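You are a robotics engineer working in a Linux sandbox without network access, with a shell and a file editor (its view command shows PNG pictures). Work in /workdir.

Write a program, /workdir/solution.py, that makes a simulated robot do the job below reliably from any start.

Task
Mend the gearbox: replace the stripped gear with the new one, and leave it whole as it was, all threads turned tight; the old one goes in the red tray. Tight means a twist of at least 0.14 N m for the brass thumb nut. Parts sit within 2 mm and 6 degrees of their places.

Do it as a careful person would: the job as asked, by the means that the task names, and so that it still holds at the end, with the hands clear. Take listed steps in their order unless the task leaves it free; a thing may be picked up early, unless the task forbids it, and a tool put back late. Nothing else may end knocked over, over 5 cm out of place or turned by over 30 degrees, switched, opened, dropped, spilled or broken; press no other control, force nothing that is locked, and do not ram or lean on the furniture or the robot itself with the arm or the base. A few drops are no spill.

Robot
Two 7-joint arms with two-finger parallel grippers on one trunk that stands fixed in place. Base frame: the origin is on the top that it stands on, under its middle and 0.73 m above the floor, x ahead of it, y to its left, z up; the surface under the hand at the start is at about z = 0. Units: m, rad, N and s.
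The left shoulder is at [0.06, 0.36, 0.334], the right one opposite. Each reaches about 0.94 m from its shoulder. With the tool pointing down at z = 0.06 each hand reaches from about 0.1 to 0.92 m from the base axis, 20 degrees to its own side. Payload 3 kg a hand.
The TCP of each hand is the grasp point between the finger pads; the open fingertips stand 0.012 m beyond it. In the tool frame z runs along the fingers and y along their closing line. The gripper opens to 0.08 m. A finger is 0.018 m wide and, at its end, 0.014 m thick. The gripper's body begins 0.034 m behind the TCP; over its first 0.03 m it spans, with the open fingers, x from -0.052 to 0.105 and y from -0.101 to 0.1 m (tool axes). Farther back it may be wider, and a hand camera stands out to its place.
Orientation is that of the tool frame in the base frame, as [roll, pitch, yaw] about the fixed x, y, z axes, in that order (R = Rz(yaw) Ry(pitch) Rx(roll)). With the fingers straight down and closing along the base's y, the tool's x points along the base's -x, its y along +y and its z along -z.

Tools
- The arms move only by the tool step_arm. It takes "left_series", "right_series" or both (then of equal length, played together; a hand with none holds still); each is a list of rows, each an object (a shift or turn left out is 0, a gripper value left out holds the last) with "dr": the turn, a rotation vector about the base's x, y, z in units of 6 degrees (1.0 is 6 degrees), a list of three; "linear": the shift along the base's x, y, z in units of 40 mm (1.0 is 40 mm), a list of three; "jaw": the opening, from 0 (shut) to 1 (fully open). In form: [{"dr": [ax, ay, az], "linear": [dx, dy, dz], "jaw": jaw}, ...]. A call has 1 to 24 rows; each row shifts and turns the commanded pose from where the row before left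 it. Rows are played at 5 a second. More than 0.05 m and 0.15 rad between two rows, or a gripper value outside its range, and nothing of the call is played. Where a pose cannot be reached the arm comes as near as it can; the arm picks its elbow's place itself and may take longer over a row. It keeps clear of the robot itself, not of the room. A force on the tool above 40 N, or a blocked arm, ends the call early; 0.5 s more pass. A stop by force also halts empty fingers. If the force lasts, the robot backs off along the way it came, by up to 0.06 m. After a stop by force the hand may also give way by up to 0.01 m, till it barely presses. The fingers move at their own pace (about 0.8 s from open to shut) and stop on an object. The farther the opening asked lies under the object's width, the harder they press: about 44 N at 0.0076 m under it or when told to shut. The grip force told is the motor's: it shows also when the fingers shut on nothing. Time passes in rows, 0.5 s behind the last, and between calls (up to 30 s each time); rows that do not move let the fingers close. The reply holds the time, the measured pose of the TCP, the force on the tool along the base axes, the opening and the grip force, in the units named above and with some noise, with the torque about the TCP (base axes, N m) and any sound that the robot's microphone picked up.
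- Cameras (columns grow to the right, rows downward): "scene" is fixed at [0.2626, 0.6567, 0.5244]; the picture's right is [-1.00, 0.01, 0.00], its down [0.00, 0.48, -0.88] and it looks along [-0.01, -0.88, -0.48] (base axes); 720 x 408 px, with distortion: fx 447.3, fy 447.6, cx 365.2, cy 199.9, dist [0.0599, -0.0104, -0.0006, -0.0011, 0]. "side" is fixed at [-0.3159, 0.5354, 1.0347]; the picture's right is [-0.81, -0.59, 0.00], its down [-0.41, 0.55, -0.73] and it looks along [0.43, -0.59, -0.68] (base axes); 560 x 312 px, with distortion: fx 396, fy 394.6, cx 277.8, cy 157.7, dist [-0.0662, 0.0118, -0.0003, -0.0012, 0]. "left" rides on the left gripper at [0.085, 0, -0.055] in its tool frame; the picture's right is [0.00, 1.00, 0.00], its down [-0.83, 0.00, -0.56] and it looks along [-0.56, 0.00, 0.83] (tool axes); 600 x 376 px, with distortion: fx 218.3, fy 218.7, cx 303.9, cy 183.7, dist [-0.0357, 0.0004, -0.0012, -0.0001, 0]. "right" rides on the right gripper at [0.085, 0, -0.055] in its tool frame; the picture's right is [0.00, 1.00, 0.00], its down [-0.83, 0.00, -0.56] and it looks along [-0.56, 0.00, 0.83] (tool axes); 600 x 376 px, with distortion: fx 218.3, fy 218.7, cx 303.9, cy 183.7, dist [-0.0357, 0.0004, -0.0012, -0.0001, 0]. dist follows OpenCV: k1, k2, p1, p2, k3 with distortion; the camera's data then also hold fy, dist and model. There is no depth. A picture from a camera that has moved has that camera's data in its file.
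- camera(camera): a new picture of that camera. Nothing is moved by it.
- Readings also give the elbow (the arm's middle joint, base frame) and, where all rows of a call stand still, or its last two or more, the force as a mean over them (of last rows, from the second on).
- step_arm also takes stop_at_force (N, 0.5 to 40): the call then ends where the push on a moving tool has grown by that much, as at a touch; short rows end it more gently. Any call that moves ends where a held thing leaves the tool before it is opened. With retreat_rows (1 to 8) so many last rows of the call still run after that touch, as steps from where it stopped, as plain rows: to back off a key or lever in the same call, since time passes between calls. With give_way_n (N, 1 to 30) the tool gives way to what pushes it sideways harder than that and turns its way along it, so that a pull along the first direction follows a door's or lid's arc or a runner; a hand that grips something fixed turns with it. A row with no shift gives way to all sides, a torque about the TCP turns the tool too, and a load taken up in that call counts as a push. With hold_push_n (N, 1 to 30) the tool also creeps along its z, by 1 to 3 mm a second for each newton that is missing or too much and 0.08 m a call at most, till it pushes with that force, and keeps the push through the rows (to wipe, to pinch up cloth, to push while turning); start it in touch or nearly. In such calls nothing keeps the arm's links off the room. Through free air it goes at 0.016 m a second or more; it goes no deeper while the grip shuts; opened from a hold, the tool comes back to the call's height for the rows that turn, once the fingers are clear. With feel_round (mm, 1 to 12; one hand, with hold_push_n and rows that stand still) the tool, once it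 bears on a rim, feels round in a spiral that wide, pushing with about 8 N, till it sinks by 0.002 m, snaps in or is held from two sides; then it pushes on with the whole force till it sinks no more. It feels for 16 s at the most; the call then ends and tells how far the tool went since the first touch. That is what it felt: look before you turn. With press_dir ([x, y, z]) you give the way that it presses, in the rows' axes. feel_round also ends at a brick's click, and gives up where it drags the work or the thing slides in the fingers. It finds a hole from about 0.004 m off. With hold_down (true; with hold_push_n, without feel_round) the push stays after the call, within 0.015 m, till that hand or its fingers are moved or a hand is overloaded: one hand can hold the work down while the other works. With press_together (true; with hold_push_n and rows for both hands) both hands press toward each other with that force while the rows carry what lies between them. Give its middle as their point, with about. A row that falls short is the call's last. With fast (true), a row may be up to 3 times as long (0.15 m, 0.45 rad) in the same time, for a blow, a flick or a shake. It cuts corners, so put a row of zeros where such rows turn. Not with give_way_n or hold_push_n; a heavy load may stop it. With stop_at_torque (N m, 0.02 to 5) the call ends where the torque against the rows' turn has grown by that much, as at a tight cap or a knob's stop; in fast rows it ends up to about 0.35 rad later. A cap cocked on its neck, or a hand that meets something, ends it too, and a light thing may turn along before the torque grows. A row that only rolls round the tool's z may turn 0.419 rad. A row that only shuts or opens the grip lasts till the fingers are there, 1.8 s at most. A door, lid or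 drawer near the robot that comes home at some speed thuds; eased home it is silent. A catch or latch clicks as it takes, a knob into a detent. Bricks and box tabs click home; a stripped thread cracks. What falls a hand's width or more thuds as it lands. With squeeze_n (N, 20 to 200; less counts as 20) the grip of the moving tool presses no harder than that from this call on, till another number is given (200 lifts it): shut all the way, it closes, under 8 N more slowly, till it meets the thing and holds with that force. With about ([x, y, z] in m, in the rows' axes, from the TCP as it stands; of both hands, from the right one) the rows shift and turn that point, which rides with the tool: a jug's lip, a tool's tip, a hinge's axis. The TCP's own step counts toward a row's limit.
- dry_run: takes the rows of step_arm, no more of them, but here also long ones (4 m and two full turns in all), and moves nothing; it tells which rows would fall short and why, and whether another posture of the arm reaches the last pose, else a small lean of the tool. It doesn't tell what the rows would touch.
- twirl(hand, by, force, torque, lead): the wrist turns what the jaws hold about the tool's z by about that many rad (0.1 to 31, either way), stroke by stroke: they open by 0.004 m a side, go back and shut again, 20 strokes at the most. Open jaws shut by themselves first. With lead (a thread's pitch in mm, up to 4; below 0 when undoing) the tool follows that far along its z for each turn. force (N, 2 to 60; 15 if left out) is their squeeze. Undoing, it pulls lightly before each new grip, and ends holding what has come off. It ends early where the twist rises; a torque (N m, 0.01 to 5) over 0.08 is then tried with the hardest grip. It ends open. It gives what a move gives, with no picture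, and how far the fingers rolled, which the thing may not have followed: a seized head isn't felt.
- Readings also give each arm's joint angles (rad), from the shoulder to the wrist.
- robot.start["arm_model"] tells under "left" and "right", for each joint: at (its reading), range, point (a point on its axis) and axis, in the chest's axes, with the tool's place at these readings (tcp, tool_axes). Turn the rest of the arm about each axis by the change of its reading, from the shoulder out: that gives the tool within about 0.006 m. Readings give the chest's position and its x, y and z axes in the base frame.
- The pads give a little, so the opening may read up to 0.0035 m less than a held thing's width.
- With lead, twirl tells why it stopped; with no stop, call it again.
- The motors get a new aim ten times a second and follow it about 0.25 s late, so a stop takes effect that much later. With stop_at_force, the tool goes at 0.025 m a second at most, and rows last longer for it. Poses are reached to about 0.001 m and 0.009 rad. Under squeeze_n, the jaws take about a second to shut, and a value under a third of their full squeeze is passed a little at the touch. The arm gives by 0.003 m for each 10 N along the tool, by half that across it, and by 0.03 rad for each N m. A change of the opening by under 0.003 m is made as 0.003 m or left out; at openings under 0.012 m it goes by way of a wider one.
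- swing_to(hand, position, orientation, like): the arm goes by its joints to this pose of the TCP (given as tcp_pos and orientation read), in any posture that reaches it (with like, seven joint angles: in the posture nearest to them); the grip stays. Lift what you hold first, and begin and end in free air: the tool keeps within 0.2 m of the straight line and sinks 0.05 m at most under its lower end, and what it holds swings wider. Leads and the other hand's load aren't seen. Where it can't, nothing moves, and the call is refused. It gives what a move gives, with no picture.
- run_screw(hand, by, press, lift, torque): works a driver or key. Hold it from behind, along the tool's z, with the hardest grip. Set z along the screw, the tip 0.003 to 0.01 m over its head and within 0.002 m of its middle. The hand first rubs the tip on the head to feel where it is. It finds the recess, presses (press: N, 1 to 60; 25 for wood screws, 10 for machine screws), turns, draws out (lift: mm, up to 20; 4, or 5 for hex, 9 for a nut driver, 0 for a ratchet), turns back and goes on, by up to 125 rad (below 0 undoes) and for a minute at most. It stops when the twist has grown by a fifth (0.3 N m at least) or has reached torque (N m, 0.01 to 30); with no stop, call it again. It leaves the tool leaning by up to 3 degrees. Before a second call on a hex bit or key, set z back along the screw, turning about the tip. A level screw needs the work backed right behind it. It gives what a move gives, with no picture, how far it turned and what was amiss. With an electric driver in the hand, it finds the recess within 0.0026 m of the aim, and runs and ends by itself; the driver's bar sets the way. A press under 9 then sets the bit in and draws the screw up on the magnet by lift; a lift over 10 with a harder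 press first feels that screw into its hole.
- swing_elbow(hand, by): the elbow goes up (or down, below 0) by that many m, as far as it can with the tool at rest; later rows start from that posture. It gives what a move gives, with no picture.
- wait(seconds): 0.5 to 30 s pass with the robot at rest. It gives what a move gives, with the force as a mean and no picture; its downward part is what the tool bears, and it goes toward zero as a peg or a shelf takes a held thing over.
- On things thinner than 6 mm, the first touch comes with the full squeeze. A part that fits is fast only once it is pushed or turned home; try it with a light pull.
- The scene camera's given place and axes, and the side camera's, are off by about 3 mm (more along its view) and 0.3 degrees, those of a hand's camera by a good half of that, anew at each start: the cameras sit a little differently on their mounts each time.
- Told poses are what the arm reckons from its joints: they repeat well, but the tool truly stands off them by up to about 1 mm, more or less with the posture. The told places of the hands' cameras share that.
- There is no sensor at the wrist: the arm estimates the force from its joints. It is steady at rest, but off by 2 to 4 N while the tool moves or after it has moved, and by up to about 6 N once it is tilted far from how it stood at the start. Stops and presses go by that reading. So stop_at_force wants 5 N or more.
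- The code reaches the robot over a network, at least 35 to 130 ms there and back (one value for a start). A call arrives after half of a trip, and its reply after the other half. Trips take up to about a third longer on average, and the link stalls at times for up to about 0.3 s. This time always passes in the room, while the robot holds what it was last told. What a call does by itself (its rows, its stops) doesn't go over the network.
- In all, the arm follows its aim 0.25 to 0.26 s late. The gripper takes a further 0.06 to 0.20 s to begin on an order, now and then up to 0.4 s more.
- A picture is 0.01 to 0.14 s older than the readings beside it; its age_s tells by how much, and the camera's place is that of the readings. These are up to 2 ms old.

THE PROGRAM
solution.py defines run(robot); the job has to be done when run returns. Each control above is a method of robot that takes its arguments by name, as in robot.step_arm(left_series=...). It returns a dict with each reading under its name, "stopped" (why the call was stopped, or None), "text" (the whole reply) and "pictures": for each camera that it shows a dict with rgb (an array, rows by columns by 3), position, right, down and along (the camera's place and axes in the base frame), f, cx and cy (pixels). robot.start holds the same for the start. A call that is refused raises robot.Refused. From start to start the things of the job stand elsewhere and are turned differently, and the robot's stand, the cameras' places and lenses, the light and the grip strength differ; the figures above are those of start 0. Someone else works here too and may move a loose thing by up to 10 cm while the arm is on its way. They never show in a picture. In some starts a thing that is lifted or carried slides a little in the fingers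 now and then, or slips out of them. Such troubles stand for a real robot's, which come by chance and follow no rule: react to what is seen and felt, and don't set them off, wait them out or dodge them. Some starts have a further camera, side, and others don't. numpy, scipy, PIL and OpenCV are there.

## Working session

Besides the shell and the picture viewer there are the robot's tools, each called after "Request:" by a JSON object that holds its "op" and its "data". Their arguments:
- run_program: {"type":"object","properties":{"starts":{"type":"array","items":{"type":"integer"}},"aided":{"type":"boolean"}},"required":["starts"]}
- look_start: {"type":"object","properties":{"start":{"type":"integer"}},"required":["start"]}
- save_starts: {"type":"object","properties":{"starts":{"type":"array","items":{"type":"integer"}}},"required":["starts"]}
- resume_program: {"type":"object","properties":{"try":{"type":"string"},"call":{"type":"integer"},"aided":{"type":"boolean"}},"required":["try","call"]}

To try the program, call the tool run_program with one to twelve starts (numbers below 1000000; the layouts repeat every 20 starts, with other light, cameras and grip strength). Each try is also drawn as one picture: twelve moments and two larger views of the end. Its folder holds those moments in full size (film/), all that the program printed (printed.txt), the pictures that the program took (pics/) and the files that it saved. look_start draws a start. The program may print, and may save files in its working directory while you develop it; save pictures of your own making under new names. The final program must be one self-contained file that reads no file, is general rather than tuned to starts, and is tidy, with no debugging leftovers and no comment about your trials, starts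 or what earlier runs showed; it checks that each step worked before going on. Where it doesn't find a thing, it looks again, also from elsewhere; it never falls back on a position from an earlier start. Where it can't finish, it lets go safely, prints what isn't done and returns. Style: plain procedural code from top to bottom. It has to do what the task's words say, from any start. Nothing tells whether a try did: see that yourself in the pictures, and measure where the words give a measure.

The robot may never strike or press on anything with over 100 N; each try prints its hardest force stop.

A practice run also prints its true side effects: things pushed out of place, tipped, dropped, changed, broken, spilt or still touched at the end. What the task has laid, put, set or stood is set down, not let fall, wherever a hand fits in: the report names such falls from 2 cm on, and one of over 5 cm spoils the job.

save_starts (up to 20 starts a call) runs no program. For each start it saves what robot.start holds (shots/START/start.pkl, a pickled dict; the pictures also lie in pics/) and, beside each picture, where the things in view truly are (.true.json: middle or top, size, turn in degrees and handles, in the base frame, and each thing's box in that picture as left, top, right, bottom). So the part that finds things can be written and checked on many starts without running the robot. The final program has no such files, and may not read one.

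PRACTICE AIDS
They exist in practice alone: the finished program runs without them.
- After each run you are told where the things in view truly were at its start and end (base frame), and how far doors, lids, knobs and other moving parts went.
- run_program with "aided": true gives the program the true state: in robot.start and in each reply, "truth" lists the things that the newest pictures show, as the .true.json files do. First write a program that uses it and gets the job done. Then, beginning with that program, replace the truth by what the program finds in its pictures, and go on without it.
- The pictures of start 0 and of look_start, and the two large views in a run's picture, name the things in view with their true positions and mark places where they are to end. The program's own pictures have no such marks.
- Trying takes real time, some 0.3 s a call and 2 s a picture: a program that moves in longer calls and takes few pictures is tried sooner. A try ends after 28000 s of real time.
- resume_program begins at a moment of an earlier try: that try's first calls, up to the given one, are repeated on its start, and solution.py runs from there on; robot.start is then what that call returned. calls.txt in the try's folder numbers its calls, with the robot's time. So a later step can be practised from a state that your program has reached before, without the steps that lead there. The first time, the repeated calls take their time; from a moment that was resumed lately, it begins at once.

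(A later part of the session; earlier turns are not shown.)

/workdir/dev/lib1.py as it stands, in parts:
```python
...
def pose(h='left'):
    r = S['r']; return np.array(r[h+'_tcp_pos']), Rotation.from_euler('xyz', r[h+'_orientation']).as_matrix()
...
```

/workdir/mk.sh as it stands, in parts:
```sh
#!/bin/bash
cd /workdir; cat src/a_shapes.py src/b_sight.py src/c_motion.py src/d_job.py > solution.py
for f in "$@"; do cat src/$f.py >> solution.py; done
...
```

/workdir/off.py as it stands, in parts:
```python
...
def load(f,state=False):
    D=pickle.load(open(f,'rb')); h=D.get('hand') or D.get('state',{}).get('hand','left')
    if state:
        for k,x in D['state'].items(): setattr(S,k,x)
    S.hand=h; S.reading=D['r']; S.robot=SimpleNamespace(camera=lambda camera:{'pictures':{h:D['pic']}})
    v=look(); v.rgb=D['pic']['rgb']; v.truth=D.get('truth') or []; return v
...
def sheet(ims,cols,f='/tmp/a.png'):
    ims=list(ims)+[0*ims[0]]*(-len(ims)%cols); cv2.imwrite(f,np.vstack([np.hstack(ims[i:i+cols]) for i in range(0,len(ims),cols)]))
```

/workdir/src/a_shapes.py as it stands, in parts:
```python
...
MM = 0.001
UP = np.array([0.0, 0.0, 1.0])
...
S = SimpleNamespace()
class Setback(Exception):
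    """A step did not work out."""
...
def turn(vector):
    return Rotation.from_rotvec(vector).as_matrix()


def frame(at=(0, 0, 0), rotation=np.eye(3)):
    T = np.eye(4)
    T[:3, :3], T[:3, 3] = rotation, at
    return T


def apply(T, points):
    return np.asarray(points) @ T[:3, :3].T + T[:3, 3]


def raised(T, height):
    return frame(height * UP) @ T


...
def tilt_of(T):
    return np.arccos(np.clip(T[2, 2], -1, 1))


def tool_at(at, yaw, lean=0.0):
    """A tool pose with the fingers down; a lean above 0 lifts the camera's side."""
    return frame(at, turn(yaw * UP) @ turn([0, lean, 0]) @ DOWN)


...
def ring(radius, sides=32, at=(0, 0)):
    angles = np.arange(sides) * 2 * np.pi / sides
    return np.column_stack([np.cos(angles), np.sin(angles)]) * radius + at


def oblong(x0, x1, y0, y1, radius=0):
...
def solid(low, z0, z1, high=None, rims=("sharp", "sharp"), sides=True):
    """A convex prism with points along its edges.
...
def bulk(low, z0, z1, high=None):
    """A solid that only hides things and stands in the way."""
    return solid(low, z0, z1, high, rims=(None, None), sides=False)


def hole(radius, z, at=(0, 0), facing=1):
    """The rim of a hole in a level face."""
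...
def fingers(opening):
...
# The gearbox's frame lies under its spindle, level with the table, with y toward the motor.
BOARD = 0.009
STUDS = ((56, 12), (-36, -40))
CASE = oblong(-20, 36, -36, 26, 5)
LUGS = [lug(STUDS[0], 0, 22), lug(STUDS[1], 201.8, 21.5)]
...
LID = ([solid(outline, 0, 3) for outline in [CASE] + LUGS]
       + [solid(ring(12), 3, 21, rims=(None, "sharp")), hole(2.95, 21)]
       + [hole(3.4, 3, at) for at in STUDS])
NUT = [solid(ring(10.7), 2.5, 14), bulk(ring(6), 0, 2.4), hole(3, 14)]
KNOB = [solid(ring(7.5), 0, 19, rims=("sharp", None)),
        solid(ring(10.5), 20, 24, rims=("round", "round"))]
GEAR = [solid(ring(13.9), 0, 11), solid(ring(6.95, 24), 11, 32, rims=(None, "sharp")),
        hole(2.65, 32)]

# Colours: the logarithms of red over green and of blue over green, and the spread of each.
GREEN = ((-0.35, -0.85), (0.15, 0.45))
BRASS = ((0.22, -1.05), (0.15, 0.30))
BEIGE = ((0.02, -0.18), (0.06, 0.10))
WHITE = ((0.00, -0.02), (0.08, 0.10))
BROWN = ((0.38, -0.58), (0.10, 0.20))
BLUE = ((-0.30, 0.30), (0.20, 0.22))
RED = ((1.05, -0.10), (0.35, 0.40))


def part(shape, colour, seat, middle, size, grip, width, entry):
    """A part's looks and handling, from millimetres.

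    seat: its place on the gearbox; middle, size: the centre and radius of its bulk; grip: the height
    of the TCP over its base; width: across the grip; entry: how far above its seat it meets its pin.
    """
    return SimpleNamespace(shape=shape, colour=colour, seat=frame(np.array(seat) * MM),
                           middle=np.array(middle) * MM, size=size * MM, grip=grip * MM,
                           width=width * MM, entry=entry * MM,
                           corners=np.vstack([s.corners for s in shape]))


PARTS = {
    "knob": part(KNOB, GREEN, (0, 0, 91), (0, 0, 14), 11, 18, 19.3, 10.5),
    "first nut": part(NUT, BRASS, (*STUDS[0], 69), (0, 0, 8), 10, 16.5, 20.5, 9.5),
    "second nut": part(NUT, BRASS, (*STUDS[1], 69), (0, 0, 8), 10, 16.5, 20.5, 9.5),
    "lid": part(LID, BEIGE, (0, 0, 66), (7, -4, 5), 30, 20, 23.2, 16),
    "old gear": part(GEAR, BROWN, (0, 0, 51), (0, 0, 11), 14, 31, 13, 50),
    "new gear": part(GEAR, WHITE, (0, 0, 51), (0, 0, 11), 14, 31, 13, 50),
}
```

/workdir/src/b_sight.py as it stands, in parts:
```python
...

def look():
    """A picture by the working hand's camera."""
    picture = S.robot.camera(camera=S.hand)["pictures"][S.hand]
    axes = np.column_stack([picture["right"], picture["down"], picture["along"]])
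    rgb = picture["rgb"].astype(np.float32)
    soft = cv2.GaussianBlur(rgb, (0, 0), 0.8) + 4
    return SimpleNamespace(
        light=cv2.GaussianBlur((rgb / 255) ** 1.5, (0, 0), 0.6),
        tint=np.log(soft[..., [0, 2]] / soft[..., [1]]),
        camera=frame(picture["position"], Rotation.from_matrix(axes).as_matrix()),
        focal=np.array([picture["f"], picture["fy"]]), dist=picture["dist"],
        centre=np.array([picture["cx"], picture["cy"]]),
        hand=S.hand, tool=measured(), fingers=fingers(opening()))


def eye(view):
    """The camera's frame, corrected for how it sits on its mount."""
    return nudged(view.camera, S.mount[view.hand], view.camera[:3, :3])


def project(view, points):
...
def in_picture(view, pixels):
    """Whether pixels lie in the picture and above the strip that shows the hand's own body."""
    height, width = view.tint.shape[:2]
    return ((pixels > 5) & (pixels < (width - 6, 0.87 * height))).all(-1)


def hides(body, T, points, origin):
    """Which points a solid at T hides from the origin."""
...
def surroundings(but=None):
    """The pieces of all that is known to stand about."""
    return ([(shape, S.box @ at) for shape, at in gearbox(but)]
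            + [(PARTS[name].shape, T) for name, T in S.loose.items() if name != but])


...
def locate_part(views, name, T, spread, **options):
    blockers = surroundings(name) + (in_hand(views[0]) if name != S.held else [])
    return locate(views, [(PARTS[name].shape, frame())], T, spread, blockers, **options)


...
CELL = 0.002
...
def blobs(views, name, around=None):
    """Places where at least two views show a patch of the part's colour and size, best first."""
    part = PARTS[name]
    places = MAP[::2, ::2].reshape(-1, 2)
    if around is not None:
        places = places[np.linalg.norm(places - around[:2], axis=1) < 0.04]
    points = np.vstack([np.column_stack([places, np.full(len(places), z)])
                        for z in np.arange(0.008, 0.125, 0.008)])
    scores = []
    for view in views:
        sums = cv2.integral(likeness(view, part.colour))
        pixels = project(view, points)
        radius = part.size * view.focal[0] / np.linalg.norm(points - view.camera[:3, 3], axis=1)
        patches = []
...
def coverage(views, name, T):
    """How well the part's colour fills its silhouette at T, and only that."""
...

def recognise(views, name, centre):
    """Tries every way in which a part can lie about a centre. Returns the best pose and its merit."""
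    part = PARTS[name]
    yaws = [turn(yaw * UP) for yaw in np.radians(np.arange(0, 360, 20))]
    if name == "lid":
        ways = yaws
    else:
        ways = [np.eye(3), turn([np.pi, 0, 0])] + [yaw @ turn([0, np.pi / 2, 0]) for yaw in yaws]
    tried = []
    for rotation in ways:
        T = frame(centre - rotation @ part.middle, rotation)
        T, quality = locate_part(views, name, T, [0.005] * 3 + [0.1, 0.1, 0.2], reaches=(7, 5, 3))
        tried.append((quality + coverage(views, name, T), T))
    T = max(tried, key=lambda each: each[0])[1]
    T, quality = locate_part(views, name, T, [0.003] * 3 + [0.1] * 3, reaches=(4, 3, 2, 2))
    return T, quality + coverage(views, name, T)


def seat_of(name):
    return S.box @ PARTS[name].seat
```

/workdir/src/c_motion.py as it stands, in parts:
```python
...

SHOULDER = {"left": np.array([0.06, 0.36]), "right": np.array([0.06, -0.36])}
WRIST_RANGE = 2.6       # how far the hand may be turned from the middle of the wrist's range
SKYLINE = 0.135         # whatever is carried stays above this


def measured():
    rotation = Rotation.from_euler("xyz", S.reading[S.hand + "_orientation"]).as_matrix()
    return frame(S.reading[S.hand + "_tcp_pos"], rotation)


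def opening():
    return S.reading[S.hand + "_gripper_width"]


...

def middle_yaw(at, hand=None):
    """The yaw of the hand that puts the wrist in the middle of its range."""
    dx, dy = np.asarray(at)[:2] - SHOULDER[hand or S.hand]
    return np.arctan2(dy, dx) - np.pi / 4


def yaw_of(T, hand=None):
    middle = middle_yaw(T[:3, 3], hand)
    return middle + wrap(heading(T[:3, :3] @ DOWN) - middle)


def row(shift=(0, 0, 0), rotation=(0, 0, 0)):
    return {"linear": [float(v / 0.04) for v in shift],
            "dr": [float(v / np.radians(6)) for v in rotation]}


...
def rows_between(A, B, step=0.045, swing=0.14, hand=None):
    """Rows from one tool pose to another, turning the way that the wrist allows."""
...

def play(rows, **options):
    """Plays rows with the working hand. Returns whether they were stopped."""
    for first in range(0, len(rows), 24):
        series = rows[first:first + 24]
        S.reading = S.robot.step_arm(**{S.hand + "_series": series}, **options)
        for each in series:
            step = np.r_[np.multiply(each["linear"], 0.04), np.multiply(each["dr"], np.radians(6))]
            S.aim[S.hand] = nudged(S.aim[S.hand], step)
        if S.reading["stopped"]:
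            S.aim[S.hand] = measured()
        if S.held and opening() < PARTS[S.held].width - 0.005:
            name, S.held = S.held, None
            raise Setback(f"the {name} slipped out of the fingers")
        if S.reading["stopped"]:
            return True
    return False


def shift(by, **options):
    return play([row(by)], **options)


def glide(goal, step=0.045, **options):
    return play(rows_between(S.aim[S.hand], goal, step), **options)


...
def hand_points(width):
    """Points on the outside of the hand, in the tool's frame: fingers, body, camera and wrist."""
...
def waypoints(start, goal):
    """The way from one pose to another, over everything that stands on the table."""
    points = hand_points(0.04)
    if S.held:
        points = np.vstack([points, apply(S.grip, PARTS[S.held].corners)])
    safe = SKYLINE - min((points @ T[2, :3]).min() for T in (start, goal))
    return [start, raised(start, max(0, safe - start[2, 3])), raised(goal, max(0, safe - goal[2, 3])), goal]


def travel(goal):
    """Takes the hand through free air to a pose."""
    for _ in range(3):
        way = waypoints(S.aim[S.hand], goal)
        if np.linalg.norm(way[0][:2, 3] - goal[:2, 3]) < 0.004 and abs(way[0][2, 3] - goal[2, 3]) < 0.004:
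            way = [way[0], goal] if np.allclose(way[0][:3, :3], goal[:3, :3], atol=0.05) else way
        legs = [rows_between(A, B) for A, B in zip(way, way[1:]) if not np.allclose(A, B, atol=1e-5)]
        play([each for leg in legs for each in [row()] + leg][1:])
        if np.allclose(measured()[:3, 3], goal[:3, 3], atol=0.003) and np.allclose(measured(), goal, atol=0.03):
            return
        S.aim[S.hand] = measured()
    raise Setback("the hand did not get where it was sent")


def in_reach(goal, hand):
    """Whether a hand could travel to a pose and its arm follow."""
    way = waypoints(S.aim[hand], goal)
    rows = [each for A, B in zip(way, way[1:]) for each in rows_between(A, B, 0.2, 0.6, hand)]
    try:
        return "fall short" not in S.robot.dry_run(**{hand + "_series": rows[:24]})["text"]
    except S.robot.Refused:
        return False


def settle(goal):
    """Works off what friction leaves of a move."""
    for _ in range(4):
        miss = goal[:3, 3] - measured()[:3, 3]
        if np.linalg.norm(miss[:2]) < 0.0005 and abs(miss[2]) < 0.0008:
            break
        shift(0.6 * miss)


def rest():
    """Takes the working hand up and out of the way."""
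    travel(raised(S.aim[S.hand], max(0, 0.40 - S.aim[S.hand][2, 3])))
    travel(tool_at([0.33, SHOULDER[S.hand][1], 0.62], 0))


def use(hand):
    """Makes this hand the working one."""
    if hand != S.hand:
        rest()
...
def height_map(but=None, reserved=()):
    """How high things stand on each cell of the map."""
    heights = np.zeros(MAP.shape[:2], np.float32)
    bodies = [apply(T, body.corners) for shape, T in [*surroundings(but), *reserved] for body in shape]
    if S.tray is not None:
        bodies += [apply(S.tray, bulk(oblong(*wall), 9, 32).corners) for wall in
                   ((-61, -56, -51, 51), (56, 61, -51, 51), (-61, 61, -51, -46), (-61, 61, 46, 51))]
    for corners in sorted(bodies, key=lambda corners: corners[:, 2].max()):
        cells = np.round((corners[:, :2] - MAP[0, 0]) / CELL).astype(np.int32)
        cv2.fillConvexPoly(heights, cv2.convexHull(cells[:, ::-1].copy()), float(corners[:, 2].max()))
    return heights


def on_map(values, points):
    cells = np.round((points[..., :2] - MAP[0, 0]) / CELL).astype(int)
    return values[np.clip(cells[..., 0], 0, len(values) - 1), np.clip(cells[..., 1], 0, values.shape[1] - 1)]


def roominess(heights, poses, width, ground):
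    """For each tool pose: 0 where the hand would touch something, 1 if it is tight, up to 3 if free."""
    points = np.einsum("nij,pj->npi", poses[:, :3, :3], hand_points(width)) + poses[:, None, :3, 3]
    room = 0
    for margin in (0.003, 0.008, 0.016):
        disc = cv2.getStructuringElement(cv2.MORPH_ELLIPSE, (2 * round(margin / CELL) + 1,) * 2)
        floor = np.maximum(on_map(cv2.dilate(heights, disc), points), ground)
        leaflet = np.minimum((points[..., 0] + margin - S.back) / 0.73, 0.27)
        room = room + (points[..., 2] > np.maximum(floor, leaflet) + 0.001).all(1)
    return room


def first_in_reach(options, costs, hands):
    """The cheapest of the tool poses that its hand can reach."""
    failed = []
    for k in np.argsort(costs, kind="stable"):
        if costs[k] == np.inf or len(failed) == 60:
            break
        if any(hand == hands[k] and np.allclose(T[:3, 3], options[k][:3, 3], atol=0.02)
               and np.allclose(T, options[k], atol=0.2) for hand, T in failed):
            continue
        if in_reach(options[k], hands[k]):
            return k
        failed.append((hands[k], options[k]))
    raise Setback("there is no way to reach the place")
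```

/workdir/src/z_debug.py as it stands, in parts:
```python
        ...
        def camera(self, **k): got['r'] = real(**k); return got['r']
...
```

View /tmp/a.png

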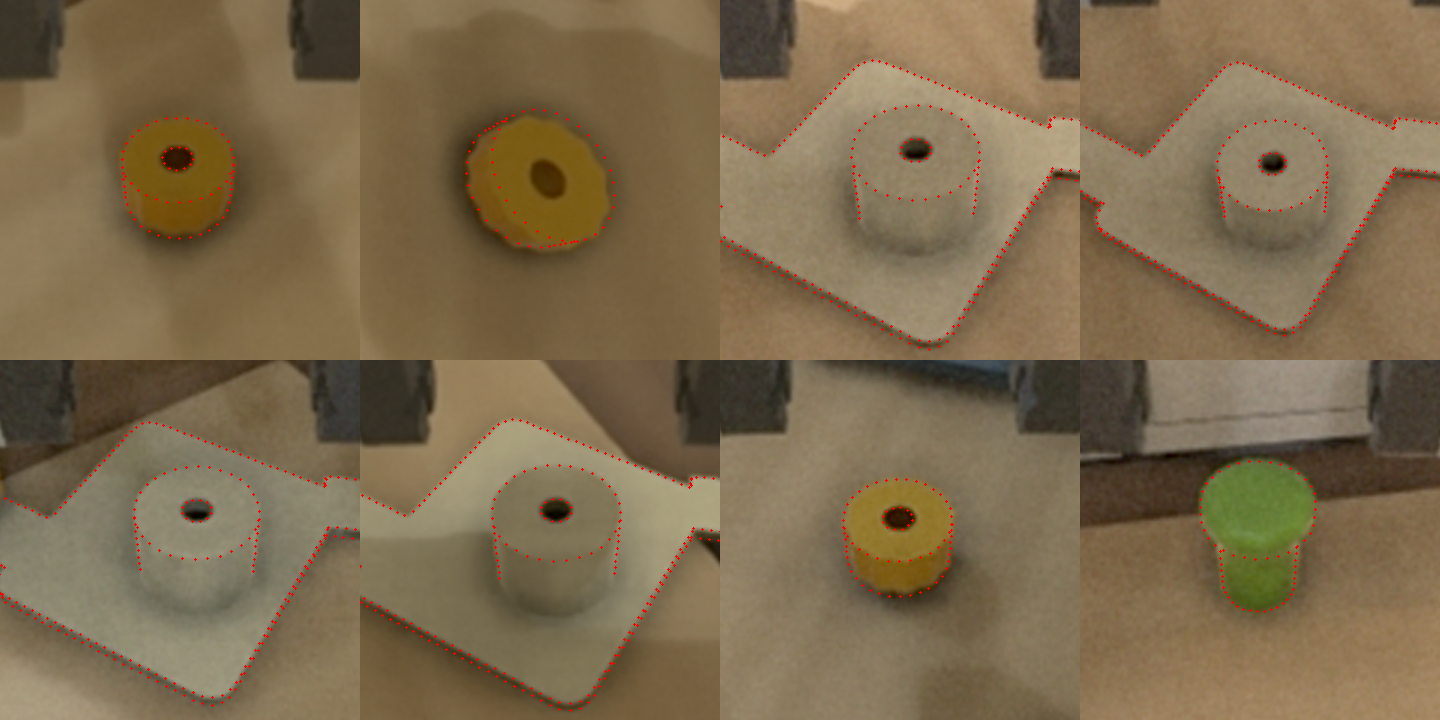

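```bash
cd /workdir && cat > /tmp/t.py <<'E'
exec(open('/workdir/off.py').read())
import collections
R=collections.defaultdict(list)
for f in sorted(glob.glob('runs/016*/v*.pkl')):
    v=load(f,state=True)
    if S.box is None or S.hand!='left': continue
    strip=np.median(v.tint[-14:-2,200:400].reshape(-1,2),0); sl=v.rgb[-14:-2,200:400].mean()
    items=[(n,seat_of(n)) for n in S.fitted if n!='old gear' or 'lid' not in S.fitted]+[(n,T) for n,T in S.loose.items() if tilt_of(T)<0.1]+([(S.held,v.tool@S.grip)] if S.held else [])
    for name,T in items:
        px=project(v,apply(T,PARTS[name].corners))
        if not in_picture(v,px).all() or not shows_(v,name,T) if 0 else not in_picture(v,px).all(): continue
        mask=np.zeros(v.tint.shape[:2],np.uint8)
        for body in PARTS[name].shape: cv2.fillConvexPoly(mask, cv2.convexHull(project(v, apply(T, body.corners)).astype(np.int32)), 1)
        m=cv2.erode(mask,np.ones((3,3),np.uint8))>0
        if m.sum()<60: continue
        c=apply(T,PARTS[name].middle)[None]
        if any(hides(b,v.tool,c,v.camera[:3,3])[0] for b in v.fingers): continue
        R[name.split()[-1] if 'gear' not in name else name].append((f[9:-9],*np.median(v.tint[m],0),*strip,sl))
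for n,L in R.items():
    A=np.array([l[1:] for l in L]); print(n,len(A),'raw',np.percentile(A[:,:2],[5,50,95],axis=0).T.ravel(),'rel',np.percentile(A[:,:2]-A[:,2:4],[5,50,95],axis=0).T.ravel(),'strip',np.percentile(A[:,2:5],[5,50,95],axis=0).T.ravel())
for l in R['lid'][::3]: print(l[0],np.array(l[1:]))
ims=[cv2.resize(load(f'runs/{f}.pkl').rgb[...,::-1],None,fx=.8,fy=.8) for f in ('016_start6/v001','016_start6/v012','016_start13/v001','016_start13/v018','016_start0/v002','016_start0/v018')]
sheet(ims,2)
E
python3 /tmp/t.py
```

```text
lid 39 raw [ 0.04  0.09  0.15 -0.35 -0.32 -0.19] rel [-0.01  0.03  0.06 -0.25 -0.2  -0.1 ] strip [ -0.01   0.07   0.12  -0.21  -0.12  -0.05  85.39 103.77 136.42]
nut 75 raw [ 0.18  0.33  0.4  -1.45 -1.22 -0.81] rel [ 0.1   0.26  0.32 -1.33 -1.09 -0.7 ] strip [ -0.     0.08   0.12  -0.22  -0.11  -0.05  84.28 113.71 147.94]
knob 49 raw [-0.39 -0.31 -0.24 -1.36 -1.09 -0.94] rel [-0.46 -0.37 -0.3  -1.22 -0.98 -0.79] strip [ -0.01   0.08   0.13  -0.24  -0.11  -0.05  81.52 110.97 146.61]
new gear 14 raw [-0.1   0.01  0.08 -0.45 -0.06  0.01] rel [-0.12 -0.01  0.02 -0.3   0.03  0.12] strip [ -0.02   0.03   0.08  -0.2   -0.11  -0.03  83.59 128.08 146.13]
old gear 8 raw [ 0.11  0.13  0.14 -0.08 -0.06 -0.04] rel [0.03 0.05 0.07 0.   0.02 0.04] strip [  0.08   0.08   0.08  -0.08  -0.08  -0.08 134.4  143.51 152.03]
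start0 [  0.06  -0.33   0.03  -0.1  107.19]
start0 [ 0.06 -0.32  0.04 -0.13 92.  ]
start0 [ -0.01  -0.15  -0.02  -0.03 132.27]
start0 [  0.06  -0.29   0.02  -0.05 103.77]
start13 [  0.15  -0.34   0.11  -0.11 115.35]
start13 [ 0.15 -0.34  0.11 -0.14 97.4 ]
start13 [  0.15  -0.32   0.14  -0.17 110.29]
start13 [  0.15  -0.33   0.09  -0.12 114.24]
start13 [ 0.15 -0.32  0.09 -0.12 99.12]
start6 [  0.08  -0.34   0.04  -0.13 126.51]
start6 [  0.08  -0.34   0.04  -0.12 132.74]
start6 [  0.09  -0.32   0.02  -0.09 136.27]
start6 [  0.08  -0.32   0.03  -0.11 121.57]
```

View /tmp/a.png

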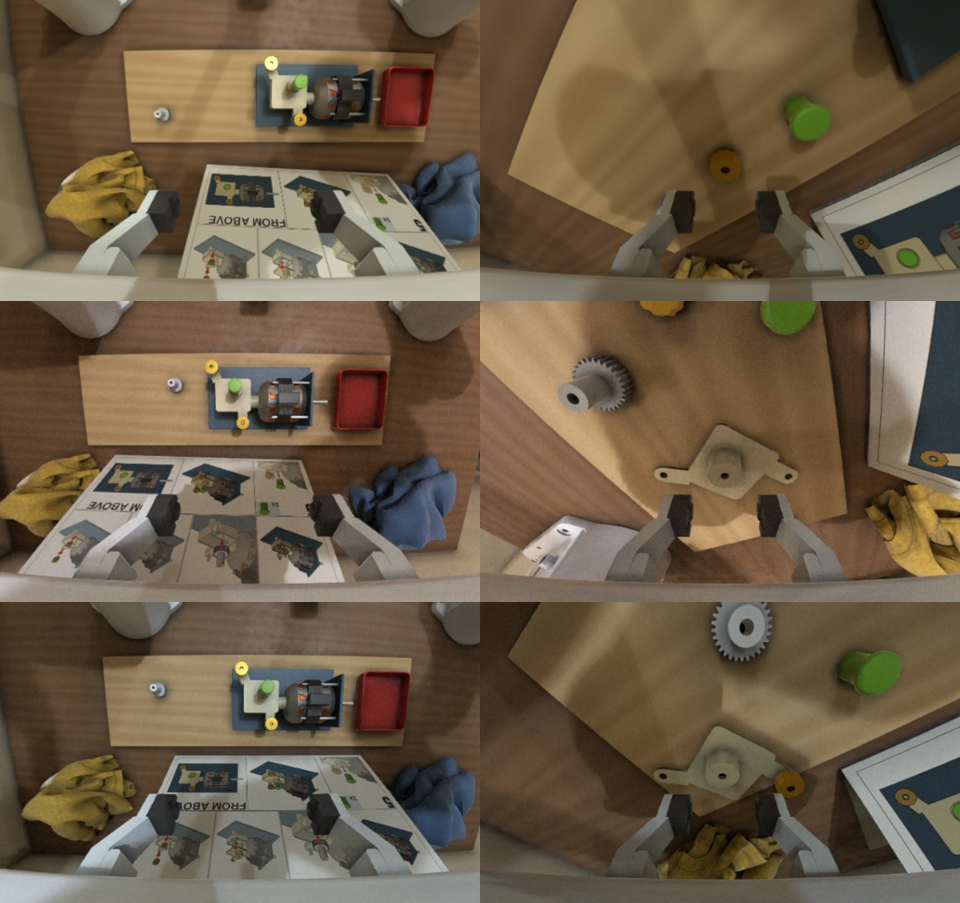

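```bash
cd /workdir && cp -r src /tmp/src_016 && python3 - <<'E'
def sub(p,pairs):
    s=open(p).read()
    for a,b in pairs:
        if isinstance(a,tuple):
            i=s.index(a[0]); j=s.index(a[1],i) if a[1] else len(s); s=s[:i]+b+s[j:]
        else:
            assert s.count(a)==1,(p,a,s.count(a)); s=s.replace(a,b)
    open(p,'w').write(s)
open('/workdir/ed.py','w').write('''def sub(p,pairs):
    p='/workdir/src/'+p+'.py'; s=open(p).read()
    for a,b in pairs:
        if isinstance(a,tuple):
            assert s.count(a[0])==1,(p,a,s.count(a[0]))
            i=s.index(a[0]); j=s.index(a[1],i+1) if a[1] else len(s); s=s[:i]+b+s[j:]
        else:
            assert s.count(a)==1,(p,a,s.count(a)); s=s.replace(a,b)
    open(p,'w').write(s)
''')
sub('src/a_shapes.py',[
('NUT = [solid(ring(10.7), 2.5, 14), bulk(ring(6), 0, 2.4), hole(3, 14)]',
 'NUT = [solid(ring(10.7), 2.5, 14), solid(ring(6, 24), 0, 2.4, rims=("sharp", None)),\n       hole(3, 14), hole(3, 0, facing=-1)]'),
('        hole(2.65, 32)]\n','        hole(2.65, 32), hole(2.65, 0, facing=-1)]\n'),
('BOARD = 0.009\n','BOARD = 0.009\nPLANK = bulk(oblong(-86, 106, -336, 326), 0, 9)\n'),
(('# Colours:',None),'''# Colours: the logarithms of red over green and of blue over green, and the spread of each.
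GREEN = ((-0.38, -0.90), (0.15, 0.40))
BRASS = ((0.24, -1.10), (0.15, 0.25))
BEIGE = ((0.03, -0.17), (0.06, 0.10))
WHITE = ((-0.03, 0.05), (0.08, 0.12))
BROWN = ((0.34, -0.50), (0.10, 0.20))
BLUE = ((-0.34, 0.38), (0.20, 0.22))
RED = ((1.00, -0.02), (0.35, 0.40))


def part(shape, colour, seat, middle, size, grip, waist, entry):
    """A part's looks and handling, from millimetres.

    seat: its place on the gearbox; middle, size: the centre and radius of its bulk; grip: the height
    of the TCP over its base in a square grip; waist: the height at which to take it at a slant;
    entry: how far above its seat it meets its pin.
    """
    return SimpleNamespace(shape=shape, colour=colour, seat=frame(np.array(seat) * MM),
                           middle=np.array(middle) * MM, size=size * MM, grip=grip * MM,
                           waist=waist * MM, entry=entry * MM,
                           corners=np.vstack([s.corners for s in shape]))


PARTS = {
    "knob": part(KNOB, GREEN, (0, 0, 91), (0, 0, 14), 11, 18, 19, 10.5),
    "first nut": part(NUT, BRASS, (*STUDS[0], 69), (0, 0, 8), 10, 16.5, 8.5, 9.5),
    "second nut": part(NUT, BRASS, (*STUDS[1], 69), (0, 0, 8), 10, 16.5, 8.5, 9.5),
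    "lid": part(LID, BEIGE, (0, 0, 66), (7, -4, 5), 30, 20, 15, 16),
    "old gear": part(GEAR, BROWN, (0, 0, 51), (0, 0, 11), 14, 31, 24, 50),
    "new gear": part(GEAR, WHITE, (0, 0, 51), (0, 0, 11), 14, 31, 24, 50),
}


''')])
sub('src/b_sight.py',[
(('def look():','def eye'),'''def look():
    """A picture by the working hand's camera. The hand's body, at its lower edge, counts as white."""
    picture = S.robot.camera(camera=S.hand)["pictures"][S.hand]
    axes = np.column_stack([picture["right"], picture["down"], picture["along"]])
    rgb = picture["rgb"].astype(np.float32)
    soft = cv2.GaussianBlur(rgb, (0, 0), 0.8) + 4
    tint = np.log(soft[..., [0, 2]] / soft[..., [1]])
    third = tint.shape[1] // 3
    S.whites[S.hand].append(np.median(tint[-14:-2, third:-third], axis=(0, 1)))
    return SimpleNamespace(
        light=cv2.GaussianBlur((rgb / 255) ** 1.5, (0, 0), 0.6),
        tint=np.maximum(tint - np.median(S.whites[S.hand], axis=0), -1.15),
        camera=frame(picture["position"], Rotation.from_matrix(axes).as_matrix()),
        focal=np.array([picture["f"], picture["fy"]]), dist=picture["dist"],
        centre=np.array([picture["cx"], picture["cy"]]),
        hand=S.hand, tool=measured(), fingers=fingers(opening()))


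'''),
('axis=1) < 0.04]','axis=1) < 0.06]'),
(('def recognise','def seat_of'),'''def on_its_pin(name, T):
    x, y, z = apply(np.linalg.inv(seat_of(name)), T[:3, 3])
    return np.hypot(x, y) < 0.0025 and -0.003 < z < PARTS[name].entry and tilt_of(T) < 0.12


def recognise(views, name, centre):
    """Tries every way in which a part can lie about a centre. Returns the best pose and its merit."""
    part, heights = PARTS[name], height_map()
    yaws = [turn(yaw * UP) for yaw in np.radians(np.arange(0, 360, 20))]
    if name == "lid":
        ways = yaws
    else:
        ways = [np.eye(3), turn([np.pi, 0, 0])] + [yaw @ turn([0, np.pi / 2, 0]) for yaw in yaws]
    guesses = [frame(centre - rotation @ part.middle, rotation) for rotation in ways]
    if np.linalg.norm(centre[:2] - seat_of(name)[:2, 3]) < 2 * part.size:
        guesses += [raised(seat_of(name), height) for height in np.arange(0, part.entry, 0.006)]

    def fitted(T, slack, reaches):
        T, quality = locate_part(views, name, T, [slack] * 3 + [0.1, 0.1, 0.2], reaches=reaches)
        corners = apply(T, part.corners)
        hover = 0 if on_its_pin(name, T) else abs((corners[:, 2] - on_map(heights, corners)).min())
        return T, quality + coverage(views, name, T) + 0.1 * (tilt_of(T) < 0.2) - min(0.15, 50 * hover)

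    rough = sorted((fitted(T, 0.005, (7, 5, 3)) for T in guesses), key=lambda fit: -fit[1])
    return max((fitted(T, 0.003, (4, 3, 2, 2)) for T, _ in rough[:3]), key=lambda fit: fit[1])


''')])
sub('src/c_motion.py',[
(('SHOULDER = {','WRIST_RANGE'),'''SIDE = {"left": 1, "right": -1}
SHOULDER = {hand: np.array([0.06, 0.36 * side]) for hand, side in SIDE.items()}
'''),
('SKYLINE = 0.135         # whatever is carried stays above this\n','SKYLINE = 0.135         # whatever is carried stays above this\nGAPE = 0.038            # the opening with which the jaws come down round a part\n'),
(('def middle_yaw','def yaw_of'),'''def bearing(at, hand):
    dx, dy = np.asarray(at)[:2] - SHOULDER[hand]
    return np.arctan2(dy, dx)


def middle_yaw(at, hand=None):
    """The yaw of the hand that puts the wrist in the middle of its range."""
    hand = hand or S.hand
    return bearing(at, hand) - SIDE[hand] * np.pi / 4


'''),
('def play(rows','''def check_grip():
    """Raises a setback if the held part is no longer between the fingers."""
    if S.held and S.reading[S.hand + "_finger_force"] < 5:
        S.reading = S.robot.wait(seconds=1.5)
    if S.held and opening() < 0.008:
        name, S.held = S.held, None
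        S.last[name] = measured()[:3, 3]
        raise Setback(f"the {name} slipped out of the fingers")


def play(rows'''),
(('        if S.reading["stopped"]:\n            S.aim','    return False'),'''        stopped = S.reading["stopped"]
        if stopped:
            S.aim[S.hand] = measured()
        check_grip()
        if stopped:
            return True
'''),
(('def travel','def in_reach'),'''def trust_reading():
    """In free air: keeps the reckoned aim from drifting away from where the hand is."""
    at = measured()[:3, 3]
    S.aim[S.hand] = frame(at + np.clip(S.aim[S.hand][:3, 3] - at, -0.0004, 0.0004), S.aim[S.hand][:3, :3])


def straighten():
    """If the elbow has wandered to one side, rises and swings it back to the top."""
    angles = S.reading[S.hand + "_joint angles"]
    if abs(angles[2]) < 0.5:
        return
    goal = raised(waypoints(S.aim[S.hand], S.aim[S.hand])[1], 0.03)
    glide(goal)
    side, toward = SIDE[S.hand], bearing(goal[:3, 3], S.hand)
    like = [-side * toward, angles[1], 0, angles[3], 0, angles[5], side * (yaw_of(goal) - toward)]
    try:
        S.reading = S.robot.swing_to(hand=S.hand, position=goal[:3, 3].tolist(), like=list(map(float, like)),
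                                     orientation=Rotation.from_matrix(goal[:3, :3]).as_euler("xyz").tolist())
    except S.robot.Refused:
        return
    S.aim[S.hand] = measured() if S.reading["stopped"] else goal
    check_grip()


def travel(goal):
    """Takes the hand through free air to a pose."""
    for _ in range(3):
        way = [S.aim[S.hand], goal]
        if np.abs(way[0] - goal)[:2, 3].max() > 0.008 or np.abs(way[0] - goal)[:3, :3].max() > 0.1:
            straighten()
            way = waypoints(S.aim[S.hand], goal)
        legs = [rows_between(A, B) for A, B in zip(way, way[1:]) if not np.allclose(A, B, atol=1e-5)]
        play([each for leg in legs for each in [row()] + leg][1:])
        miss = np.abs(measured() - goal)
        if miss[:3, 3].max() < 0.003 and miss.max() < 0.03:
            trust_reading()
            return
        S.aim[S.hand] = measured()
    raise Setback("the hand did not get where it was sent")


'''),
(('def settle','def use'),'''def settle(goal):
    """Works off what friction leaves of a move."""
    for _ in range(4):
        miss = goal[:3, 3] - measured()[:3, 3]
        if np.linalg.norm(miss[:2]) < 0.0007 and abs(miss[2]) < 0.0008:
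            break
        shift(0.6 * miss)
    trust_reading()


def rest():
    """Takes the working hand over to its own side, and up out of the other one's way."""
    (x, y, z), side = S.aim[S.hand][:3, 3], SIDE[S.hand]
    travel(tool_at([x, side * max(side * y, 0.1), max(z, 0.31)], 0))
    travel(tool_at([0.5, 0.36 * side, 0.56], 0))


'''),
('''    bodies = [apply(T, body.corners) for shape, T in [*surroundings(but), *reserved] for body in shape]
''','''    bodies = [apply(T, body.corners) for shape, T in [([PLANK], S.board), *surroundings(but), *reserved]
              for body in shape]
'''),
(('def roominess','    failed = []'),'''def roominess(heights, poses):
    """For each tool pose: 0 where the hand would touch something, 1 if it is tight, up to 3 if free."""
    points = np.einsum("nij,pj->npi", poses[:, :3, :3], hand_points(GAPE)) + poses[:, None, :3, 3]
    room = 0
    for margin in (0.003, 0.008, 0.016):
        disc = cv2.getStructuringElement(cv2.MORPH_ELLIPSE, (2 * round(margin / CELL) + 1,) * 2)
        leaflet = np.minimum((points[..., 0] + margin - S.back) / 0.73, 0.27)
        floor = np.maximum(on_map(cv2.dilate(heights, disc), points), leaflet)
        room = room + (points[..., 2] > floor + 0.001).all(1)
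    return room


def first_in_reach(options, costs, hands=None):
    """The index of the cheapest of the tool poses that its hand can reach."""
    straighten()
    hands = hands or [S.hand] * len(options)
'''),
('hand_points(0.04)','hand_points(GAPE)'),
])
E
grep -n "def sub" ed.py
```

```text
1:def sub(p,pairs):
```

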